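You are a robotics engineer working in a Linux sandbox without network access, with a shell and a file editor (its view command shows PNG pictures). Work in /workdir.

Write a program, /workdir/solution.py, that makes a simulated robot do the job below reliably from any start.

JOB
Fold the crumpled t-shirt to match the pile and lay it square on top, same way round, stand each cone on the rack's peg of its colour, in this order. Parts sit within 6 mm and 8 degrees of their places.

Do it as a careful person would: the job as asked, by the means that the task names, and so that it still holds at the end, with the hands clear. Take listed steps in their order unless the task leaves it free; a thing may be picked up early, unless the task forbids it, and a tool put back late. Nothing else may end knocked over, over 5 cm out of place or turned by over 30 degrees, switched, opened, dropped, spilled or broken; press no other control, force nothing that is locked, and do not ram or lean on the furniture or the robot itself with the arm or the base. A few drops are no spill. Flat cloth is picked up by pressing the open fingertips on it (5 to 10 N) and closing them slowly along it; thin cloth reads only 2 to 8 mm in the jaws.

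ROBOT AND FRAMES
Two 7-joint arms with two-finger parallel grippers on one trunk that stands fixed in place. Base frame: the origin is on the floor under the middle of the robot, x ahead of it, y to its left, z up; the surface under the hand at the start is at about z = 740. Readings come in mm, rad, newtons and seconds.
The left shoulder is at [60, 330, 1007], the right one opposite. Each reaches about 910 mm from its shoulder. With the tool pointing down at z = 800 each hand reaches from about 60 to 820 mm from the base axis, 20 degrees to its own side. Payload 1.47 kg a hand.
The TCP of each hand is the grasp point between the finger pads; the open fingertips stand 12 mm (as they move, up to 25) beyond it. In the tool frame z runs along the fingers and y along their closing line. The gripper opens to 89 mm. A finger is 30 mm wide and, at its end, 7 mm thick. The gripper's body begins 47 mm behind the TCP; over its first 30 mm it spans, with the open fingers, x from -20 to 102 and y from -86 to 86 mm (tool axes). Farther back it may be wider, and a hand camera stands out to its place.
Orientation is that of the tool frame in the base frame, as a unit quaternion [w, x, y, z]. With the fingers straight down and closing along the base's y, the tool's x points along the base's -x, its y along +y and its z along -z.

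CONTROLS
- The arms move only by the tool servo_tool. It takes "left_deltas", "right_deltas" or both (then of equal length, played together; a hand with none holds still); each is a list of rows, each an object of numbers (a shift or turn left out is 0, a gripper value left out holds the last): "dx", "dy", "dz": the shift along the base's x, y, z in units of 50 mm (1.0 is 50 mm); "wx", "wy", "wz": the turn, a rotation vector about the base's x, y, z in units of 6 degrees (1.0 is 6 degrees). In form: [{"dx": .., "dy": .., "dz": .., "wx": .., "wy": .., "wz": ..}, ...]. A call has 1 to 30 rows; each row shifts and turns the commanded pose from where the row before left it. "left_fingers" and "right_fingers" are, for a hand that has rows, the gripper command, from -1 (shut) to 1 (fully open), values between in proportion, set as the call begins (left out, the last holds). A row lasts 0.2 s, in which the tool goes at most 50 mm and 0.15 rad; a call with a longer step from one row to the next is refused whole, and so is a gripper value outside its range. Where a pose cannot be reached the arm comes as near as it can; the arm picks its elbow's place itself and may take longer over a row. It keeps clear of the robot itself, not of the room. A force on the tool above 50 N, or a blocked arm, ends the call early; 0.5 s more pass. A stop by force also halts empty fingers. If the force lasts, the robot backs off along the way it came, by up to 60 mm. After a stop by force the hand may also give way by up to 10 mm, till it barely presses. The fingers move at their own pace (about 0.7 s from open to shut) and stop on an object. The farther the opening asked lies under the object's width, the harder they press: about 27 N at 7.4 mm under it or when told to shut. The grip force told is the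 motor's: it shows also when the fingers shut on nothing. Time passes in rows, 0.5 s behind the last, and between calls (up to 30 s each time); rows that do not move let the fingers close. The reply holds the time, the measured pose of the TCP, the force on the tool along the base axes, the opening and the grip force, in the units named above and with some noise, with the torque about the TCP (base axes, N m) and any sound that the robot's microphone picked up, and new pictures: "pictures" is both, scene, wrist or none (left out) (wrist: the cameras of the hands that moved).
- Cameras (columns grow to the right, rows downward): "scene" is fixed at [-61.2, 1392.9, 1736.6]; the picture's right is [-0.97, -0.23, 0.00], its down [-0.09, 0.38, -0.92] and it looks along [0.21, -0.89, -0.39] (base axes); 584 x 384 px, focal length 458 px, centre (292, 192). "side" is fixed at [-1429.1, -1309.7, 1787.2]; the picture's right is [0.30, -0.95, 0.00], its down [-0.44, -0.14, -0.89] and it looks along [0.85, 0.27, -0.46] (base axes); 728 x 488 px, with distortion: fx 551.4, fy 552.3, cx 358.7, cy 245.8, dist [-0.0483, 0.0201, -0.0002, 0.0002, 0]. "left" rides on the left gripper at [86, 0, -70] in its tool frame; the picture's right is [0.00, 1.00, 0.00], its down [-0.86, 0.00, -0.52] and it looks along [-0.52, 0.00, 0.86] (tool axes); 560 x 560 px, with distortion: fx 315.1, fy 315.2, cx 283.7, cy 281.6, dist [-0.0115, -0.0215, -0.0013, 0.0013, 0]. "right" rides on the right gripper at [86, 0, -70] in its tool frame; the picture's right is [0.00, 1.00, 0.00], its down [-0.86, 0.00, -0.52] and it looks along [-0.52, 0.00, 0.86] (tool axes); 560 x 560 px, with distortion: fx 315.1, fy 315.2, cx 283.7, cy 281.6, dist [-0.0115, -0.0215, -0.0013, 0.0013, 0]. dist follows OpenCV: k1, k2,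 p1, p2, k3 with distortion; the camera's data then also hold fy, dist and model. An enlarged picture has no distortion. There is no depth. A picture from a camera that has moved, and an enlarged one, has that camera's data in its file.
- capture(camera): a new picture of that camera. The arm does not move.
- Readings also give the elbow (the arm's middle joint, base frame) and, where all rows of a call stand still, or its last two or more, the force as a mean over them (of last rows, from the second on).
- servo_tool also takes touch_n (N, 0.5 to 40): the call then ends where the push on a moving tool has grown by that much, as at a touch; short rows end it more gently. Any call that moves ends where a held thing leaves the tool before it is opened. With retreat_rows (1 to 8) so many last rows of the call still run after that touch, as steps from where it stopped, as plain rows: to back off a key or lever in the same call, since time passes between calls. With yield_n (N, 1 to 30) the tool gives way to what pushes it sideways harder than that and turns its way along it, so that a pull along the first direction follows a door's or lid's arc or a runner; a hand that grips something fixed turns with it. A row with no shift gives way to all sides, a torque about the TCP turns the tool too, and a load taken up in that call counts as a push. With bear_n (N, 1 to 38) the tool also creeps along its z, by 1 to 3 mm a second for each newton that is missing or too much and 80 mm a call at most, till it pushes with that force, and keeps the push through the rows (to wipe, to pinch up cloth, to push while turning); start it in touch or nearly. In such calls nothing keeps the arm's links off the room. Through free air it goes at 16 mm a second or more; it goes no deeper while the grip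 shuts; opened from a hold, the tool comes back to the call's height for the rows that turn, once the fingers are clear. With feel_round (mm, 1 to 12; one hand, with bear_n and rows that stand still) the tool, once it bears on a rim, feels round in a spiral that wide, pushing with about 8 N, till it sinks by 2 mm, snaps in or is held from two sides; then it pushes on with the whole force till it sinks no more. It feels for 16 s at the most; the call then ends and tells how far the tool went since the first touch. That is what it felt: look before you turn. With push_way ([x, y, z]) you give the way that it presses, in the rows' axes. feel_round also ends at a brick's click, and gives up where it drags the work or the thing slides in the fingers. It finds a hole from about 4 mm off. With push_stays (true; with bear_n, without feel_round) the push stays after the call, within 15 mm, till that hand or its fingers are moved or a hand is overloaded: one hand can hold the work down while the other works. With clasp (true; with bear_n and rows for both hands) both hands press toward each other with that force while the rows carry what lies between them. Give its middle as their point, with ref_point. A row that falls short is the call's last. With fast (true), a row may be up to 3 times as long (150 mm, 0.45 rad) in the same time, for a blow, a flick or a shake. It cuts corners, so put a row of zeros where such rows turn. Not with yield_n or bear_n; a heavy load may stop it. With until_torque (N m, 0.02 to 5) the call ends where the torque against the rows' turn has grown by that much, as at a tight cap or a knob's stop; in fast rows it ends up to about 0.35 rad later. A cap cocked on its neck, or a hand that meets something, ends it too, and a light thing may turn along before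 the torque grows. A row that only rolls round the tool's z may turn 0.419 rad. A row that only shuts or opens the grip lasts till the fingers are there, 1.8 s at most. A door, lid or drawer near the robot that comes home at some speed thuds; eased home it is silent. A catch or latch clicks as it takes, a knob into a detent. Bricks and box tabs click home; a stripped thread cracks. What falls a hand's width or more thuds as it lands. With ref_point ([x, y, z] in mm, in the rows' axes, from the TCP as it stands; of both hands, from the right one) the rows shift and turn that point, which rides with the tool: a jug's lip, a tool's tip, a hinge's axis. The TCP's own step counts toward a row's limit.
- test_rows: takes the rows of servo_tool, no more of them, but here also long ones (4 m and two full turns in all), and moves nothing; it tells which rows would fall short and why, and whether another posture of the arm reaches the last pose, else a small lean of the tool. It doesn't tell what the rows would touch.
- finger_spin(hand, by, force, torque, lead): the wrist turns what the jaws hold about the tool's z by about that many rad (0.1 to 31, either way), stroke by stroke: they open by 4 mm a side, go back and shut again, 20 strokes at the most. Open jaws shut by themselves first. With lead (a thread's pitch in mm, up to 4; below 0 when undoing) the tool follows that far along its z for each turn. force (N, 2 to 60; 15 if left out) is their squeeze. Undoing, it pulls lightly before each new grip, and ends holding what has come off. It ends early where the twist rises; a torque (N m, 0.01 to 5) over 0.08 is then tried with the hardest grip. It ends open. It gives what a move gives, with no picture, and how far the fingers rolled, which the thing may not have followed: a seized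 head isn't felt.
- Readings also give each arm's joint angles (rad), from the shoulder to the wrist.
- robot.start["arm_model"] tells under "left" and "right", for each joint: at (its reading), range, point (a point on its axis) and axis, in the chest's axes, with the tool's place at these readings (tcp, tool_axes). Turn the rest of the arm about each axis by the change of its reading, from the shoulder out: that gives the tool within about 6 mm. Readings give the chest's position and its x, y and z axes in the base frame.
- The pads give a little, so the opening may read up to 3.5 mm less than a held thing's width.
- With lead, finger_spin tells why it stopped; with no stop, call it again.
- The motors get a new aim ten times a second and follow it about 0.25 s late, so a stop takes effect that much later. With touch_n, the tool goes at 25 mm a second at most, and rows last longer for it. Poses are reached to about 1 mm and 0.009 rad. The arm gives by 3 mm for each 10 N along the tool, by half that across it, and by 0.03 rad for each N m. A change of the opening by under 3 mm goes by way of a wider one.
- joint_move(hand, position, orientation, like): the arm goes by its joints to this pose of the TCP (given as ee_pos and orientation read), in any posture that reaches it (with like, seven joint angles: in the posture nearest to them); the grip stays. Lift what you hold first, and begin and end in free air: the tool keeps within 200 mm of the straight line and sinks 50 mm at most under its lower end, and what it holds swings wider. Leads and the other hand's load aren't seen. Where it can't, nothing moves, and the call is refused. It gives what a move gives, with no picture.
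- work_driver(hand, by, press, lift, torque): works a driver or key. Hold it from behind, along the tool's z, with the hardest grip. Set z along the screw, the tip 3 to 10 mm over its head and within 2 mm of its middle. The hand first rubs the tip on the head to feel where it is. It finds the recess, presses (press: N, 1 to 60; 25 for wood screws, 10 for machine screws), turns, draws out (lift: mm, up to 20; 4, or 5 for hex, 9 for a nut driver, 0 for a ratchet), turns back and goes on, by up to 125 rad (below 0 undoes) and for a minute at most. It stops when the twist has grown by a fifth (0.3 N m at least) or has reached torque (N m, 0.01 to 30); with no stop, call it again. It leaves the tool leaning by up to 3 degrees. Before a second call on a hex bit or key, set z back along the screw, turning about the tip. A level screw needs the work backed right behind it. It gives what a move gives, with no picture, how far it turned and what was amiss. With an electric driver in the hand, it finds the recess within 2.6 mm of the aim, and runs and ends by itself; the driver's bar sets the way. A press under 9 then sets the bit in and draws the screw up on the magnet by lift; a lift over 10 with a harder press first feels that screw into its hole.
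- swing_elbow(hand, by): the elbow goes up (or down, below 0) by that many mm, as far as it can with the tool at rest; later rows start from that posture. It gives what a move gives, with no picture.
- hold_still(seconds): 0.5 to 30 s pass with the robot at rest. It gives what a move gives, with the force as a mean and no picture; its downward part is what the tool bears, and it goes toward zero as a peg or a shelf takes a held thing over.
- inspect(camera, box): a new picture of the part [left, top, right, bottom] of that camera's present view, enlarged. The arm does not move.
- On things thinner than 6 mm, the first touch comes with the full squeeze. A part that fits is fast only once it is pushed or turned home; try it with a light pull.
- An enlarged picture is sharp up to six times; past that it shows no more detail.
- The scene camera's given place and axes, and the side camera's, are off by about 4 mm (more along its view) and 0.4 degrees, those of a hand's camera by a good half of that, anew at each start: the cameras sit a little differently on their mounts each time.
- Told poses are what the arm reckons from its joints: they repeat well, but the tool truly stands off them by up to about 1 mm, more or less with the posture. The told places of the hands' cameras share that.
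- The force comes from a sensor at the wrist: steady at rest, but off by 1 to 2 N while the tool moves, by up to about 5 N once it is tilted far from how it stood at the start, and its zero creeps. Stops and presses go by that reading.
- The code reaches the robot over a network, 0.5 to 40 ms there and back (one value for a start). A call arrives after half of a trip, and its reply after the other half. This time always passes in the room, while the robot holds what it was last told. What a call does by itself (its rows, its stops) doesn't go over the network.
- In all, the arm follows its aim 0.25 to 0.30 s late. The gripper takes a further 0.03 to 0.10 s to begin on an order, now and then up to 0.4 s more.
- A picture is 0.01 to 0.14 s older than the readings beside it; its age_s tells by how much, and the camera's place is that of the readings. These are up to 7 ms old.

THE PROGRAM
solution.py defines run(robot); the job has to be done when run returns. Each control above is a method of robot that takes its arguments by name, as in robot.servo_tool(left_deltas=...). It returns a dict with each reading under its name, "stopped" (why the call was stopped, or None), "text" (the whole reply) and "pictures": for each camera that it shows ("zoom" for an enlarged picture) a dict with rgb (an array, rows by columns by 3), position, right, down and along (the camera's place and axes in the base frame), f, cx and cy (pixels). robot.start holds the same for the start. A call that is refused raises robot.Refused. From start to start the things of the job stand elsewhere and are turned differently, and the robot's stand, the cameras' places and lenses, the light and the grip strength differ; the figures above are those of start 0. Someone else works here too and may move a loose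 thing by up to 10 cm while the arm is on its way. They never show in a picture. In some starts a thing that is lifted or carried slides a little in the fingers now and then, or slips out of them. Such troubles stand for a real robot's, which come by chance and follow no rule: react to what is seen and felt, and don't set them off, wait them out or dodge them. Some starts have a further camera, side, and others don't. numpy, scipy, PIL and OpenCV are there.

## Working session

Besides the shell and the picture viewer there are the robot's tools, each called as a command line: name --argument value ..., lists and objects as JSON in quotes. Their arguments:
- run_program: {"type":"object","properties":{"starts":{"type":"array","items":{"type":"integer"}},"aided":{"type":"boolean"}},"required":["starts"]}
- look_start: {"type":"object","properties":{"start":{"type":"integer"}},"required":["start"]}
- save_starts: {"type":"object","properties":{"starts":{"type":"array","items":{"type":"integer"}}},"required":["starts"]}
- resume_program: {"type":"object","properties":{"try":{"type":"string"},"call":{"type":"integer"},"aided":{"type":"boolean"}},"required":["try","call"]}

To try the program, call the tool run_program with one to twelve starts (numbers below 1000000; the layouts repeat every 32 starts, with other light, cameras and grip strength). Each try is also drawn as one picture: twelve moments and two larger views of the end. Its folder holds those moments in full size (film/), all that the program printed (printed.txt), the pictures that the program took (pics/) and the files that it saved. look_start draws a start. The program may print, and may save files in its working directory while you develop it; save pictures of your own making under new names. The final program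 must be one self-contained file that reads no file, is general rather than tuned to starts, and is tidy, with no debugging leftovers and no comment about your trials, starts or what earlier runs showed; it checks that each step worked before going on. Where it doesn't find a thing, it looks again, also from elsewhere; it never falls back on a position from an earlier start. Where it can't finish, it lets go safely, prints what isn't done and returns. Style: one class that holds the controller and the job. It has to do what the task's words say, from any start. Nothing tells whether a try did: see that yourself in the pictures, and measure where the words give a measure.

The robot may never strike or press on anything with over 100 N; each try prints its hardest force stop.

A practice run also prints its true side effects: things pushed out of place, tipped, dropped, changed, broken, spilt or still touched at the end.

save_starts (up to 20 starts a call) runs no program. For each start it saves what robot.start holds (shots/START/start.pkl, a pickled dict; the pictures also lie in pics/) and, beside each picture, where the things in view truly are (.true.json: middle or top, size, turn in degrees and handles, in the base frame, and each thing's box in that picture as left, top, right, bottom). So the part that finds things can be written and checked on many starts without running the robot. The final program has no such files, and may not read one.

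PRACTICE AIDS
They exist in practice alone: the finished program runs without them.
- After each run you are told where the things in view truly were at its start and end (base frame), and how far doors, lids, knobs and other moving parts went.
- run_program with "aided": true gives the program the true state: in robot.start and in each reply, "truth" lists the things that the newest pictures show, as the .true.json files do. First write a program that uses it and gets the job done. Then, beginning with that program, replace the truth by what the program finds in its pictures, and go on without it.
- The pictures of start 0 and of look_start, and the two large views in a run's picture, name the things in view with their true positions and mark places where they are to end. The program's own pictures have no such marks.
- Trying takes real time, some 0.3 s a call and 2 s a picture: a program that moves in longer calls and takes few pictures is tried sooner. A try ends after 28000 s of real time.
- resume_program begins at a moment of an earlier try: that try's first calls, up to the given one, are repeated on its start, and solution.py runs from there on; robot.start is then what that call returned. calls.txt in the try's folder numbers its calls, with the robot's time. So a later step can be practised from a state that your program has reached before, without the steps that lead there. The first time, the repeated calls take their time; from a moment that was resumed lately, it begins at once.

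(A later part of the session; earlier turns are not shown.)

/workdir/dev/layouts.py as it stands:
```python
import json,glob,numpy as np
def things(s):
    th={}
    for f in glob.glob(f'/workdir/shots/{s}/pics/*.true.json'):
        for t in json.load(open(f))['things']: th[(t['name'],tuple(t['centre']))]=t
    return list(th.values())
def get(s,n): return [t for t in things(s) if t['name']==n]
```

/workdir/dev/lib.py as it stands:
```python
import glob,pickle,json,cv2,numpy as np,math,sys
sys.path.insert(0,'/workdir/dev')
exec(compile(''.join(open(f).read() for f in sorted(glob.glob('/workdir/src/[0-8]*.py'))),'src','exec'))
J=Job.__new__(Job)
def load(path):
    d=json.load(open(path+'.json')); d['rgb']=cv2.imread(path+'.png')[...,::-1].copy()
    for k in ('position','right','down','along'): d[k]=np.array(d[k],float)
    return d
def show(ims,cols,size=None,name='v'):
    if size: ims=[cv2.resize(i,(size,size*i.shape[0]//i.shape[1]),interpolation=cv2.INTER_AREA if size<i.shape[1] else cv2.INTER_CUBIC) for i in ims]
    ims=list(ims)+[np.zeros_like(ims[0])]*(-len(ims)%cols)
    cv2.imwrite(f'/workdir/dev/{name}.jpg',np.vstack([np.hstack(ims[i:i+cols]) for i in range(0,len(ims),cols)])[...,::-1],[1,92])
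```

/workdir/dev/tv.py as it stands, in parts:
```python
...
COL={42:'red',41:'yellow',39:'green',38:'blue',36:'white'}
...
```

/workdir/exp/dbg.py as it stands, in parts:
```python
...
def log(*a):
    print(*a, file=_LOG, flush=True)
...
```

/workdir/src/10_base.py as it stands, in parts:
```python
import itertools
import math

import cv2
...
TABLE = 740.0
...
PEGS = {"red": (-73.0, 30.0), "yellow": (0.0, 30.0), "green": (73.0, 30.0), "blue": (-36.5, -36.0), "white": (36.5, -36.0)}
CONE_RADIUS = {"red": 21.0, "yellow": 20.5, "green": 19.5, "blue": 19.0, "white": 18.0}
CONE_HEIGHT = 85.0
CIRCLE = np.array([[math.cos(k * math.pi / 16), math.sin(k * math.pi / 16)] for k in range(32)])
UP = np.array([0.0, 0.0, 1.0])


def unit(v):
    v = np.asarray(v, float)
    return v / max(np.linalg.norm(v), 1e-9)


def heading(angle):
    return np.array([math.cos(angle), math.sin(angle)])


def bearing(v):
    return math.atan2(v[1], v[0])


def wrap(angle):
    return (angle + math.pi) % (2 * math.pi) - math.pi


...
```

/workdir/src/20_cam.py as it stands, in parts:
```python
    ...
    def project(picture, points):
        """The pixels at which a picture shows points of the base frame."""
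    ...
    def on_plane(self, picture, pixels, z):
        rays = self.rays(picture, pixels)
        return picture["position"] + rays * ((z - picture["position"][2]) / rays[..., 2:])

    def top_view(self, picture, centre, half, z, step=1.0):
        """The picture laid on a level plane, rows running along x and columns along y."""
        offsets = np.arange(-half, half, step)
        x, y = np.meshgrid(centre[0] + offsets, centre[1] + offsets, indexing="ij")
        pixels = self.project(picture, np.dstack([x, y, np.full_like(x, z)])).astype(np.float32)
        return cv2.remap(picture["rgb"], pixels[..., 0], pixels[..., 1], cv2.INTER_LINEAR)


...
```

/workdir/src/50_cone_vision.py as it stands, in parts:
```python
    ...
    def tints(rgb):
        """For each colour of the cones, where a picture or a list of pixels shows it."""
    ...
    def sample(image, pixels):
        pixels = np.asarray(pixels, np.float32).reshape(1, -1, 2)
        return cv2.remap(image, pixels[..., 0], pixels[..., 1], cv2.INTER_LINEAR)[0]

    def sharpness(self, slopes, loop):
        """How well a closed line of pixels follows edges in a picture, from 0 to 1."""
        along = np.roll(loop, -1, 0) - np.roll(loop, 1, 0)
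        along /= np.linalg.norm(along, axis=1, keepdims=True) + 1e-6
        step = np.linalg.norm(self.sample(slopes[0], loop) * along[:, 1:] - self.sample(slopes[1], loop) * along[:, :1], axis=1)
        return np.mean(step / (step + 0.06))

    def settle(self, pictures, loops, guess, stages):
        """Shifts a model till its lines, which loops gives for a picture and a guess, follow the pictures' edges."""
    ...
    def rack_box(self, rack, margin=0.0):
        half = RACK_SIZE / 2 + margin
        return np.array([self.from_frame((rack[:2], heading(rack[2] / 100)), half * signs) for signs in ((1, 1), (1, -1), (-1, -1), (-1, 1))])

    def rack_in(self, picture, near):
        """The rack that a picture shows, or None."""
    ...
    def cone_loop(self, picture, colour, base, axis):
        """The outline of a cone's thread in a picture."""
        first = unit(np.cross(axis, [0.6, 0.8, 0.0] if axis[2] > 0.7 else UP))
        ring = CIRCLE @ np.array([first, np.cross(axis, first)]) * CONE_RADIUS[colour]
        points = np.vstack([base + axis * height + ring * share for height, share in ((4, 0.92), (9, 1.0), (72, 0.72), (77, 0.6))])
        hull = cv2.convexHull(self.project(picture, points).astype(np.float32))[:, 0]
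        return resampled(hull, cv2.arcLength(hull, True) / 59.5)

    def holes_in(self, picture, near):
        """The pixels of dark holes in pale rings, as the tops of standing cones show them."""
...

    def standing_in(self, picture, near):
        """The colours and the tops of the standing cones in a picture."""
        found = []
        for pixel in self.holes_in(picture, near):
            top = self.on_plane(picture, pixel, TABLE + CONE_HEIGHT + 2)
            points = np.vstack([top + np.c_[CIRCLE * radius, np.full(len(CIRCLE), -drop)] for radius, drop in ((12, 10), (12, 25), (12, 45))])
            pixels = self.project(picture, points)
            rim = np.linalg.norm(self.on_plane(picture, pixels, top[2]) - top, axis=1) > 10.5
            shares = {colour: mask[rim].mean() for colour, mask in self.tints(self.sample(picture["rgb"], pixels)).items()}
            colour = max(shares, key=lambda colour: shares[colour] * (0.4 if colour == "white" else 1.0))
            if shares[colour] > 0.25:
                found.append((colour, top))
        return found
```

```bash
cd /workdir && python3 - <<'E'
s=open('src/50_cone_vision.py').read()
s=s[:s.index('    def standing_in')]+'''    def colour_share(self, picture, cone):
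        """How much of a cone's outline a picture fills with its colour."""
        loop = self.cone_loop(picture, cone.colour, cone.base, cone.axis)
        pixels = np.vstack([loop + (loop.mean(0) - loop) * share for share in (0.2, 0.45, 0.7)])
        tip = self.project(picture, cone.base + cone.axis * CONE_HEIGHT)
        clear = np.linalg.norm(pixels - tip, axis=1) > 11.0 * picture["f"] / np.linalg.norm(picture["position"] - cone.base - cone.axis * CONE_HEIGHT)
        return self.tints(self.sample(picture["rgb"], pixels[clear]))[cone.colour].mean()

    def fit_standing(self, pictures, colour, top):
        """The cone of this colour that stands or leans under a top."""
        def cone(lean, score=0.0):
            axis = unit([*lean, CONE_HEIGHT])
            return Cone(colour, top - axis * CONE_HEIGHT, axis, score)

        def loops(picture, lean):
            return [self.cone_loop(picture, *cone(lean)[:3])]

        slopes = [self.slopes(picture, 1.5) for picture in pictures]
        leans = [np.zeros(2), *(CIRCLE[::4] * 19)]
        scores = [np.mean([self.sharpness(own, loops(picture, lean)[0]) for picture, own in zip(pictures, slopes)]) for lean in leans]
        lean, score = self.settle(pictures, loops, leans[np.argmax(scores)], ((1.2, 3.0),))
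        return cone(lean, score) if 8 < np.linalg.norm(lean) < 30 and score > 1.12 * scores[0] else cone(leans[0], scores[0])

    def fit_lying(self, pictures, colour, middle, angle):
        """The cone of this colour that lies near a point with its axis along about this line."""
        def cone(guess, score=0.0):
            axis = unit([*heading(guess[2] / 40), -0.08])
            return Cone(colour, np.array([*guess[:2], TABLE + CONE_RADIUS[colour] - 2.5]) - axis * 41, axis, score)

        def loops(picture, guess):
            return [self.cone_loop(picture, *cone(guess)[:3])]

        fits = [cone(*self.settle(pictures, loops, [*middle, (angle + turn) * 40], ((2.0, 4.0), (1.0, 1.5)))) for turn in (0.0, math.pi)]
        return max(fits, key=lambda fit: fit.score)

    def standing_in(self, picture, near):
        found = []
        for pixel in self.holes_in(picture, near):
            top = self.on_plane(picture, pixel, TABLE + CONE_HEIGHT + 2)
            shares = {colour: self.colour_share(picture, Cone(colour, top - UP * CONE_HEIGHT, UP, 0.0)) for colour in PEGS}
            colour = max(shares, key=lambda colour: shares[colour] * (0.3 if colour == "white" else 1.0))
            if shares[colour] > 0.35:
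                found.append(self.fit_standing([picture], colour, top))
        return found

    def lying_in(self, picture, near, colour):
        top = self.top_view(picture, near, 400, TABLE + 17, 2.5)
        mask = self.tints(top)[colour]
        likeness = mask.astype(np.float32)
        if colour == "white":
            likeness = cv2.GaussianBlur(np.log(top[..., 0] + 8.0) + np.log(top[..., 2] + 8.0), (0, 0), 0.7).astype(np.float32)
        x, y = np.mgrid[-18:19, -18:19] * 2.5
        angles, bars = np.arange(0.0, math.pi, 0.175), []
        for angle in angles:
            along, aside = x * math.cos(angle) + y * math.sin(angle), y * math.cos(angle) - x * math.sin(angle)
            strips = [(abs(along) < 34) & (abs(aside - at) < half) for at, half in ((0, 9), (21, 4), (-21, 4))]
            inside, *flanks = [cv2.filter2D(likeness, -1, strip / strip.sum()) for strip in strips]
            bars.append((inside - np.maximum(*flanks)) * (cv2.filter2D(mask.astype(np.float32), -1, strips[0] / strips[0].sum()) > 0.85))
        best = np.max(bars, axis=0)
        peaks = np.argwhere((best > 0.08) & (best == ndimage.maximum_filter(best, 15)))
        peaks = sorted(map(tuple, peaks), key=lambda peak: -best[peak])
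        spots = [(np.array(peak) * 2.5 + near - 400, angles[np.argmax(bars, axis=0)[peak]]) for peak in peaks]
        return [self.fit_lying([picture], colour, *spot) for spot in [spot for spot in spots if self.on_table(spot[0])][:3]]

    def on_table(self, point):
        """Whether a point is over the table and off the rack."""
        box = self.rack_box(self.rack, 5.0).astype(np.float32)
        return point[0] > self.edge - 15 and cv2.pointPolygonTest(box, (float(point[0]), float(point[1])), False) < 0

    def cones_in(self, picture, colours):
        """The cones of these colours that a picture shows on the table."""
        near = self.on_plane(picture, np.array([picture["cx"], picture["cy"]]), TABLE)[:2].round()
        standing = [cone for cone in self.standing_in(picture, near) if self.on_table(cone.base)]
        found = {}
        for colour in colours:
            for choices in (lambda: standing, lambda: self.lying_in(picture, near, colour)):
                good = [cone for cone in choices() if cone.colour == colour and cone.score > 0.1 and self.colour_share(picture, cone) > 0.5]
                if good:
                    found[colour] = max(good, key=lambda cone: cone.score)
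                    break
        return found
'''
open('src/50_cone_vision.py','w').write(s)
s=open('src/10_base.py').read()
s=s.replace("import itertools\nimport math\n","import collections\nimport itertools\nimport math\n").replace('''UP = np.array([0.0, 0.0, 1.0])
''','''UP = np.array([0.0, 0.0, 1.0])

Cone = collections.namedtuple("Cone", "colour base axis score")
''')
open('src/10_base.py','w').write(s)
s=open('dev/tv.py').read()
s=s[:s.index("    t0=time")]+'''    t0=time.time(); J.rack=J.rack_in(p,near); J.edge=min(t['centre'][0] for t in T if 'batch' in t['name'])-20
    C={COL[int(t['size'][0])]:t for t in T if 'batch' in t['name']}
    out=name+':'
    def f(k,c):
        t=C.get(c); e=np.linalg.norm((k.base+k.axis*42.5)[:2]-t['centre'][:2]) if t else 999; tilt=math.degrees(math.acos(k.axis[2]))
        bad=e>14 or abs(tilt-t['tilt'])>30
        if tilt>50 and not bad and abs(wrap(bearing(k.axis)-math.radians(t['yaw']-90)))>0.2: return ' %s:FLIP%.0f(%.2f)'%(c[0],math.degrees(wrap(bearing(k.axis)-math.radians(t['yaw']-90))),k.score)
        return ' %s%s%s(%.2f,%.2f)'%('BAD' if bad else '',c[0].upper() if tilt>50 else c[0],'' if bad or abs(tilt-t['tilt'])<4 else '~%.0f/%.0f'%(tilt,t['tilt']),k.score,J.colour_share(p,k)) if bad or abs(tilt-t['tilt'])>=4 or k.score<0.3 or J.colour_share(p,k)<0.85 or tilt>50 else ''
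    F=J.standing_in(p,near)
    for k in F:
        if J.on_table(k.base): out+=f(k,k.colour)
    for c in C:
        if C[c]['tilt']>50 or c=='white': out+=''.join(f(k,c) for k in J.lying_in(p,near,c))
    print(out,'%.1fs'%(time.time()-t0))
'''
open('dev/tv.py','w').write(s)
E
python3 dev/tv.py
```

```text
9.1r: b(0.71,0.83) BADw(0.33,1.00) BADr(0.60,0.41) BADW(0.42,0.96) BADW(0.52,0.69) BADW(0.42,1.00) 1.7s
9.1c: y(0.71,0.74) g:FLIP178(0.71) BADW(0.51,0.54) BADW(0.40,0.90) BADW(0.36,0.72) 1.7s
9.13r: r(0.70,0.65) b(0.60,0.42) g:FLIP180(0.72) BADW(0.36,0.98) BADW(0.28,1.00) BADW(0.25,1.00) 1.7s
9.13c: b(0.64,0.67) g:FLIP180(0.70) BADW(0.12,1.00) BADW(0.27,0.93) BADW(0.14,1.00) 1.7s
9.17r: g(0.62,0.61) B(0.73,0.94) BADW(0.38,0.78) BADW(0.47,0.99) BADW(0.30,0.98) 1.9s
9.17c: r(0.75,0.75) BADw(0.45,0.97) g(0.65,0.78) B(0.74,0.94) BADW(0.44,0.89) BADW(0.45,0.77) BADW(0.28,1.00) 1.8s
9.18r: BADw(0.29,1.00) BADw(0.31,0.76) y(0.70,0.71) BADw(0.60,0.40) g:FLIP-21(0.72) BADW(0.50,0.98) BADW(0.45,1.00) BADW(0.37,1.00) 1.8s
9.18c: b(0.64,0.67) g:FLIP-21(0.73) BADW(0.43,0.94) BADW(0.35,0.99) BADW(0.27,1.00) 1.7s
9.20r: BADw(0.33,0.99) b(0.76,0.63) g:FLIP-177(0.72) w:FLIP-19(0.61) BADW(0.32,0.99) BADW(0.40,0.82) 1.7s
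9.20c: r(0.73,0.62) b(0.69,0.55) g:FLIP-177(0.74) BADW(0.35,0.54) BADW(0.31,0.94) w:FLIP-19(0.50) 1.7s
9.21r: g(0.74,0.84) y(0.71,0.64) r(0.71,0.51) BADW(0.72,0.02) BADW(0.38,1.00) BADW(0.38,1.00) 1.3s
9.21c: b(0.67,0.43) g(0.62,0.57) r(0.75,0.81) BADW(0.13,0.99) BADW(0.28,0.68) BADW(0.10,1.00) 1.2s
9.24r: r(0.76,0.83) g(0.62,0.55) BADW(0.25,1.00) BADW(0.23,1.00) BADW(0.34,0.94) 1.3s
9.24c: r(0.69,0.73) g(0.60,0.54) BADW(0.22,0.94) BADW(0.22,0.96) BADW(0.25,1.00) 1.2s
9.26r: w(0.57,0.75) r(0.77,0.75) y(0.70,0.70) G(0.76,1.00) b:FLIP-180(0.70) BADW(0.30,0.98) BADW(0.29,0.89) BADW(0.48,0.52) 2.1s
9.26c: w(0.47,0.75) r(0.70,0.74) y(0.71,0.79) G(0.71,1.00) b:FLIP179(0.71) BADW(0.36,0.99) BADW(0.45,0.18) BADW(0.38,0.99) 2.1s
9.27r: b(0.70,0.72) w(0.52,0.75) g(0.75,0.84) y(0.71,0.74) r(0.79,0.84) BADW(0.38,0.90) BADW(0.48,0.97) BADW(0.38,0.84) 1.5s
9.27c: b(0.62,0.65) w(0.48,0.85) g(0.65,0.56) r(0.72,0.61) BADW(0.25,0.92) BADW(0.34,0.97) BADW(0.28,1.00) 1.2s
9.29r: b(0.70,0.71) g(0.64,0.55) BADW(0.47,0.98) BADW(0.39,0.80) BADW(0.37,0.78) 1.3s
9.29c: b(0.74,0.79) g(0.71,0.83) BADW(0.44,0.47) BADW(0.41,0.67) BADW(0.25,1.00) 1.2s
9.31r: g(0.72,0.56) BADw(0.41,1.00) b(0.67,0.55) r(0.77,0.83) y:FLIP-160(0.74) BADW(0.40,0.96) BADW(0.40,1.00) BADW(0.34,1.00) 1.9s
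9.31c: g(0.59,0.42) b(0.68,0.81) r(0.74,0.76) y:FLIP-160(0.72) BADW(0.34,1.00) BADW(0.45,0.88) BADW(0.46,0.88) 1.6s
11.1: BADw(0.33,0.99) b(0.70,0.77) BADW(0.39,1.00) BADW(0.49,0.67) BADW(0.36,1.00) 1.6s
11.11: r(0.80,0.85) BADw(0.31,0.98) b(0.59,0.55) BADW(0.52,1.00) BADW(0.39,0.76) BADW(0.54,0.39) 1.4s
11.12: r(0.72,0.83) b(0.77,0.60) g(0.65,0.75) BADW(0.30,0.46) BADW(0.39,0.99) BADW(0.39,1.00) 1.3s
11.13: b(0.60,0.48) g:FLIP180(0.73) g:FLIP179(0.73) BADW(0.33,0.99) BADW(0.25,1.00) BADW(0.28,1.00) 1.7s
11.14: b(0.73,0.72) BADW(0.51,0.76) BADW(0.51,0.13) BADW(0.35,0.86) 1.3s
11.17: r(0.76,0.84) g(0.65,0.70) B(0.69,0.98) BADW(0.29,0.96) BADW(0.35,1.00) BADW(0.35,1.00) 1.8s
11.2: r(0.78,0.80) g(0.73,0.83) BADW(0.27,0.96) BADW(0.27,0.11) BADW(0.25,1.00) 1.3s
11.22: b(0.69,0.84) g(0.71,0.61) r(0.76,0.74) BADW(0.36,0.94) BADW(0.33,0.94) BADW(0.30,1.00) 1.3s
11.24: r(0.76,0.81) g(0.61,0.57) BADW(0.63,0.27) BADW(0.28,0.97) BADW(0.45,0.00) 1.3s
11.5: b(0.74,0.81) g(0.64,0.83) BADW(0.47,1.00) BADW(0.34,1.00) BADW(0.20,0.70) 1.4s
11.8: y(0.72,0.77) r(0.73,0.66) b(0.63,0.60) BADW(0.27,0.97) BADW(0.35,1.00) BADW(0.45,0.46) 1.3s
11.9: y(0.65,0.85) BADW(0.43,1.00) BADW(0.35,0.91) BADW(0.44,1.00) 1.2s
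11.1: BADw(0.33,0.99) b(0.70,0.77) BADW(0.39,1.00) BADW(0.49,0.67) BADW(0.36,1.00) 1.6s
```

```bash
cd /workdir && ls && wc -l src/*.py && cat src/10_base.py
```

```text
__pycache__
build.sh
dev
exp
log.txt
pics
runs
shots
solution.py
src
start0
  236 src/10_base.py
   48 src/20_cam.py
  133 src/30_cloth_vision.py
  294 src/40_cloth.py
  178 src/50_cone_vision.py
  889 total
import collections
import itertools
import math

import cv2
import numpy as np
from scipy import ndimage, optimize, spatial
from scipy.spatial.transform import Rotation

HANDS = ("left", "right")
SIDE = {"left": 1.0, "right": -1.0}
SHOULDER = {"left": np.array([60.0, 330.0, 1007.0]), "right": np.array([60.0, -330.0, 1007.0])}
TOOL_DOWN = np.diag([-1.0, 1.0, -1.0])
FULL_OPEN = 89.0
TABLE = 740.0
OTHER = {"left": "right", "right": "left"}
PARKED = {hand: np.array([300.0, side * 620.0, 1100.0, side * (math.pi + 0.6), 0.0, 0.0]) for hand, side in SIDE.items()}

PILE_TOP = TABLE + 68.0
PILE_SIZE = np.array([229.0, 189.0])
HALF_SHIRT = np.array([[6, 0], [0, 54], [9.5, 62], [44, 143], [125, 245], [200, 188], [180, 154], [429, 153]])
SHIRT = np.vstack([HALF_SHIRT, HALF_SHIRT[::-1] * [1, -1]])
SHIRT_LENGTH, SHIRT_WIDTH = 429.0, 306.0
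PINCH = 24.0

RACK_TOP = TABLE + 12.0
RACK_SIZE = np.array([205.0, 125.0])
PEGS = {"red": (-73.0, 30.0), "yellow": (0.0, 30.0), "green": (73.0, 30.0), "blue": (-36.5, -36.0), "white": (36.5, -36.0)}
CONE_RADIUS = {"red": 21.0, "yellow": 20.5, "green": 19.5, "blue": 19.0, "white": 18.0}
CONE_HEIGHT = 85.0
CIRCLE = np.array([[math.cos(k * math.pi / 16), math.sin(k * math.pi / 16)] for k in range(32)])
UP = np.array([0.0, 0.0, 1.0])

Cone = collections.namedtuple("Cone", "colour base axis score")


def unit(v):
    v = np.asarray(v, float)
    return v / max(np.linalg.norm(v), 1e-9)


def heading(angle):
    return np.array([math.cos(angle), math.sin(angle)])


def bearing(v):
    return math.atan2(v[1], v[0])


def wrap(angle):
    return (angle + math.pi) % (2 * math.pi) - math.pi


def tip_length(opening):
    """How far the fingertips stand beyond the TCP at this opening."""
    return math.sqrt(55.0 ** 2 - (opening / 2 - 9.0) ** 2) - 30.0


def tool_axes(pose):
    """A pose is x, y, z, the yaw of the tool and the lean of its fingers toward x and y."""
    lean = Rotation.from_rotvec([pose[5], -pose[4], 0.0])
    return (lean * Rotation.from_rotvec([0.0, 0.0, pose[3]])).as_matrix() @ TOOL_DOWN


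def attitude(axes, near):
    """The yaw, taken next to a given one, and the lean of a tool with these axes."""
    along = axes[:, 2]
    lean = unit(along[:2]) * math.atan2(np.linalg.norm(along[:2]), -along[2])
    upright = Rotation.from_rotvec([lean[1], -lean[0], 0.0]).as_matrix().T @ axes
    return near + wrap(bearing(-upright[:, 0]) - near), lean


def tip_pose(point, yaw, lean=(0.0, 0.0), opening=0.0):
    """The pose that puts the middle between the fingertips at a point."""
    pose = np.array([*point, yaw, *lean], float)
    pose[:3] -= tool_axes(pose)[:, 2] * tip_length(opening)
    return pose


def stretch_of(hand, pose):
    """How far from the shoulder the arm's wrist joint stands at this pose."""
    along = tool_axes(pose)[:, 2]
    wrist = pose[:3] - along * 247.0 - SHOULDER[hand]
    ahead = wrist @ along
    return math.hypot(ahead, np.linalg.norm(wrist - ahead * along) - 76.0)


def reaches(hand, pose):
    return 160.0 < stretch_of(hand, pose) < 634.0


def free_yaw(hand, point):
    """The yaw from which the wrist can turn equally far either way."""
    return bearing(np.subtract(point[:2], SHOULDER[hand][:2])) + SIDE[hand] * math.pi


def reach_pose(hand, point, yaw, lean=(0.0, 0.0), opening=0.0):
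    """The pose with the fingertips at a point, leaning outward or inward as far as the reach asks."""
    outward = unit(np.subtract(point[:2], SHOULDER[hand][:2]))
    if stretch_of(hand, tip_pose(point, yaw, lean, opening)) < 400.0:
        outward = -outward
    poses = []
    for extra in np.arange(0.0, 1.3, 0.03):
        poses.append(tip_pose(point, yaw, lean + outward * extra, opening))
        if reaches(hand, poses[-1]):
            return poses[-1]
    return min(poses, key=lambda pose: abs(stretch_of(hand, pose) - 400.0))


def resting(pose, opening):
    """The pose raised so that the lowest corner of the fingertips takes the place of their middle."""
    axes = tool_axes(pose)
    return shifted(pose, dz=abs(axes[2, 0]) * 12.0 + abs(axes[2, 1]) * (opening / 2 + 5.0))


def across(v):
    return np.array([-v[1], v[0]])


def resampled(points, step):
    """Points at even steps along a closed polygon."""
    points = np.vstack([points, points[:1]])
    run = np.r_[0, np.cumsum(np.linalg.norm(np.diff(points, axis=0), axis=1))]
    marks = np.arange(0, run[-1], step)
    return np.stack([np.interp(marks, run, points[:, k]) for k in (0, 1)], 1)


def shifted(pose, dx=0.0, dy=0.0, dz=0.0):
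    return pose + np.array([dx, dy, dz, 0.0, 0.0, 0.0])


class Trouble(Exception):
    """A step did not work."""


class Job:
    def __init__(self, robot):
        self.robot = robot
        self.state = dict(robot.start)

    # ---- motion ----

    def call(self, control, **arguments):
        reply = getattr(self.robot, control)(**arguments)
        self.state.update(reply)
        return reply

    def axes(self, hand):
        w, x, y, z = self.state[hand + "_orientation"]
        return Rotation.from_quat([x, y, z, w]).as_matrix()

    def opening(self, hand):
        return float(self.state[hand + "_gripper_width"])

    def pose(self, hand):
        position = np.array(self.state[hand + "_ee_pos"], float)
        expected = bearing(position - SHOULDER[hand]) + SIDE[hand] * (self.state[hand + "_joint angles"][6] + math.pi)
        yaw, lean = attitude(self.axes(hand), expected)
        return np.array([*position, yaw, *lean])

    def tip(self, hand):
        return self.pose(hand)[:3] + self.axes(hand)[:, 2] * tip_length(self.opening(hand))

    def rows(self, paths, speed, turn=0.13):
        """Rows that take each hand through its poses, all hands passing their n-th poses together."""
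        last = {hand: self.pose(hand) for hand in paths}
        rows = {hand: [] for hand in paths}
        for leg in zip(*paths.values()):
            count = 1
            for hand, goal in zip(paths, leg):
                change = goal - last[hand]
                angle = abs(change[3]) + np.linalg.norm(change[4:])
                count = max(count, math.ceil(np.linalg.norm(change[:3]) / (0.2 * speed)), math.ceil(angle / turn))
            for hand, goal in zip(paths, leg):
                poses = np.linspace(last[hand], goal, count + 1)
                for a, b in zip(poses, poses[1:]):
                    spin = Rotation.from_matrix(tool_axes(b) @ tool_axes(a).T).as_rotvec(degrees=True) / 6.0
                    values = [*(b[:3] - a[:3]) / 50.0, *spin]
                    rows[hand].append(dict(zip(("dx", "dy", "dz", "wx", "wy", "wz"), map(float, values))))
                last[hand] = np.array(goal, float)
        return rows

    def move(self, paths, speed=240.0, fingers=None, rest=0, pictures="none", **options):
        paths = {hand: np.atleast_2d(path) for hand, path in paths.items()}
        rows = self.rows(paths, speed, 0.4 if options.get("fast") else 0.14)
        rows = {hand: own + [{"dx": 0.0}] * rest for hand, own in rows.items()}
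        count = len(next(iter(rows.values())))
        for first in range(0, count, 30):
            arguments = {hand + "_deltas": own[first:first + 30] for hand, own in rows.items()}
            for hand, opening in (fingers or {}).items():
                arguments[hand + "_fingers"] = float(np.clip(2 * opening / FULL_OPEN - 1, -1, 1))
            reply = self.call("servo_tool", pictures=pictures if first + 30 >= count else "none", **arguments, **options)
            if reply["stopped"]:
                break
        return reply

    def grip(self, fingers, rows=1, **options):
        arguments = {hand + "_deltas": [{"dx": 0.0}] * rows for hand in fingers}
        for hand, opening in fingers.items():
            arguments[hand + "_fingers"] = float(np.clip(2 * opening / FULL_OPEN - 1, -1, 1))
        return self.call("servo_tool", **arguments, **options)


    def lift_clear(self, *hands, height=TABLE + 170.0):
        """Raises low hands straight up, above everything that stands on the table."""
        low = {hand: self.pose(hand) for hand in hands if self.pose(hand)[2] < height - 15}
        if low:
            self.move({hand: reach_pose(hand, [*self.tip(hand)[:2], height - 20], pose[3], pose[4:], self.opening(hand))
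                       for hand, pose in low.items()})

    def travel(self, poses, **options):
        """Takes hands through the air to these poses; a hand that has none gets out of the way."""
        self.lift_clear(*HANDS)
        idle = {hand: PARKED[hand] for hand in HANDS
                if hand not in poses and np.linalg.norm(self.pose(hand)[:3] - PARKED[hand][:3]) > 30}
        for hand in idle:
            if SIDE[hand] * (self.pose(hand)[1] - poses[OTHER[hand]][1]) < 150:
                self.move({hand: idle[hand]}, 450.0, fast=True)
        poses = {**idle, **poses}
        reply = self.move(poses, 450.0, fast=True, **options)
        for hand, pose in poses.items():
            angles = self.state[hand + "_joint angles"]
            if abs(angles[2]) > 1.1 or np.linalg.norm(self.pose(hand)[:3] - pose[:3]) > 15:
                self.unwind(hand, pose)
        return reply

    def unwind(self, hand, pose):
        """Brings an arm to a pose in free air with its elbow up."""
        azimuth = bearing(pose[:2] - SHOULDER[hand][:2])
        like = [-SIDE[hand] * azimuth, 0.0, 0.0, 1.6, 0.0, 1.4, SIDE[hand] * (pose[3] - azimuth) - math.pi]
        x, y, z, w = Rotation.from_matrix(tool_axes(pose)).as_quat()
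        try:
            self.call("joint_move", hand=hand, position=pose[:3].tolist(), orientation=[w, x, y, z], like=like)
        except self.robot.Refused:
            self.call("swing_elbow", hand=hand, by=150.0)
            self.move({hand: pose})
```

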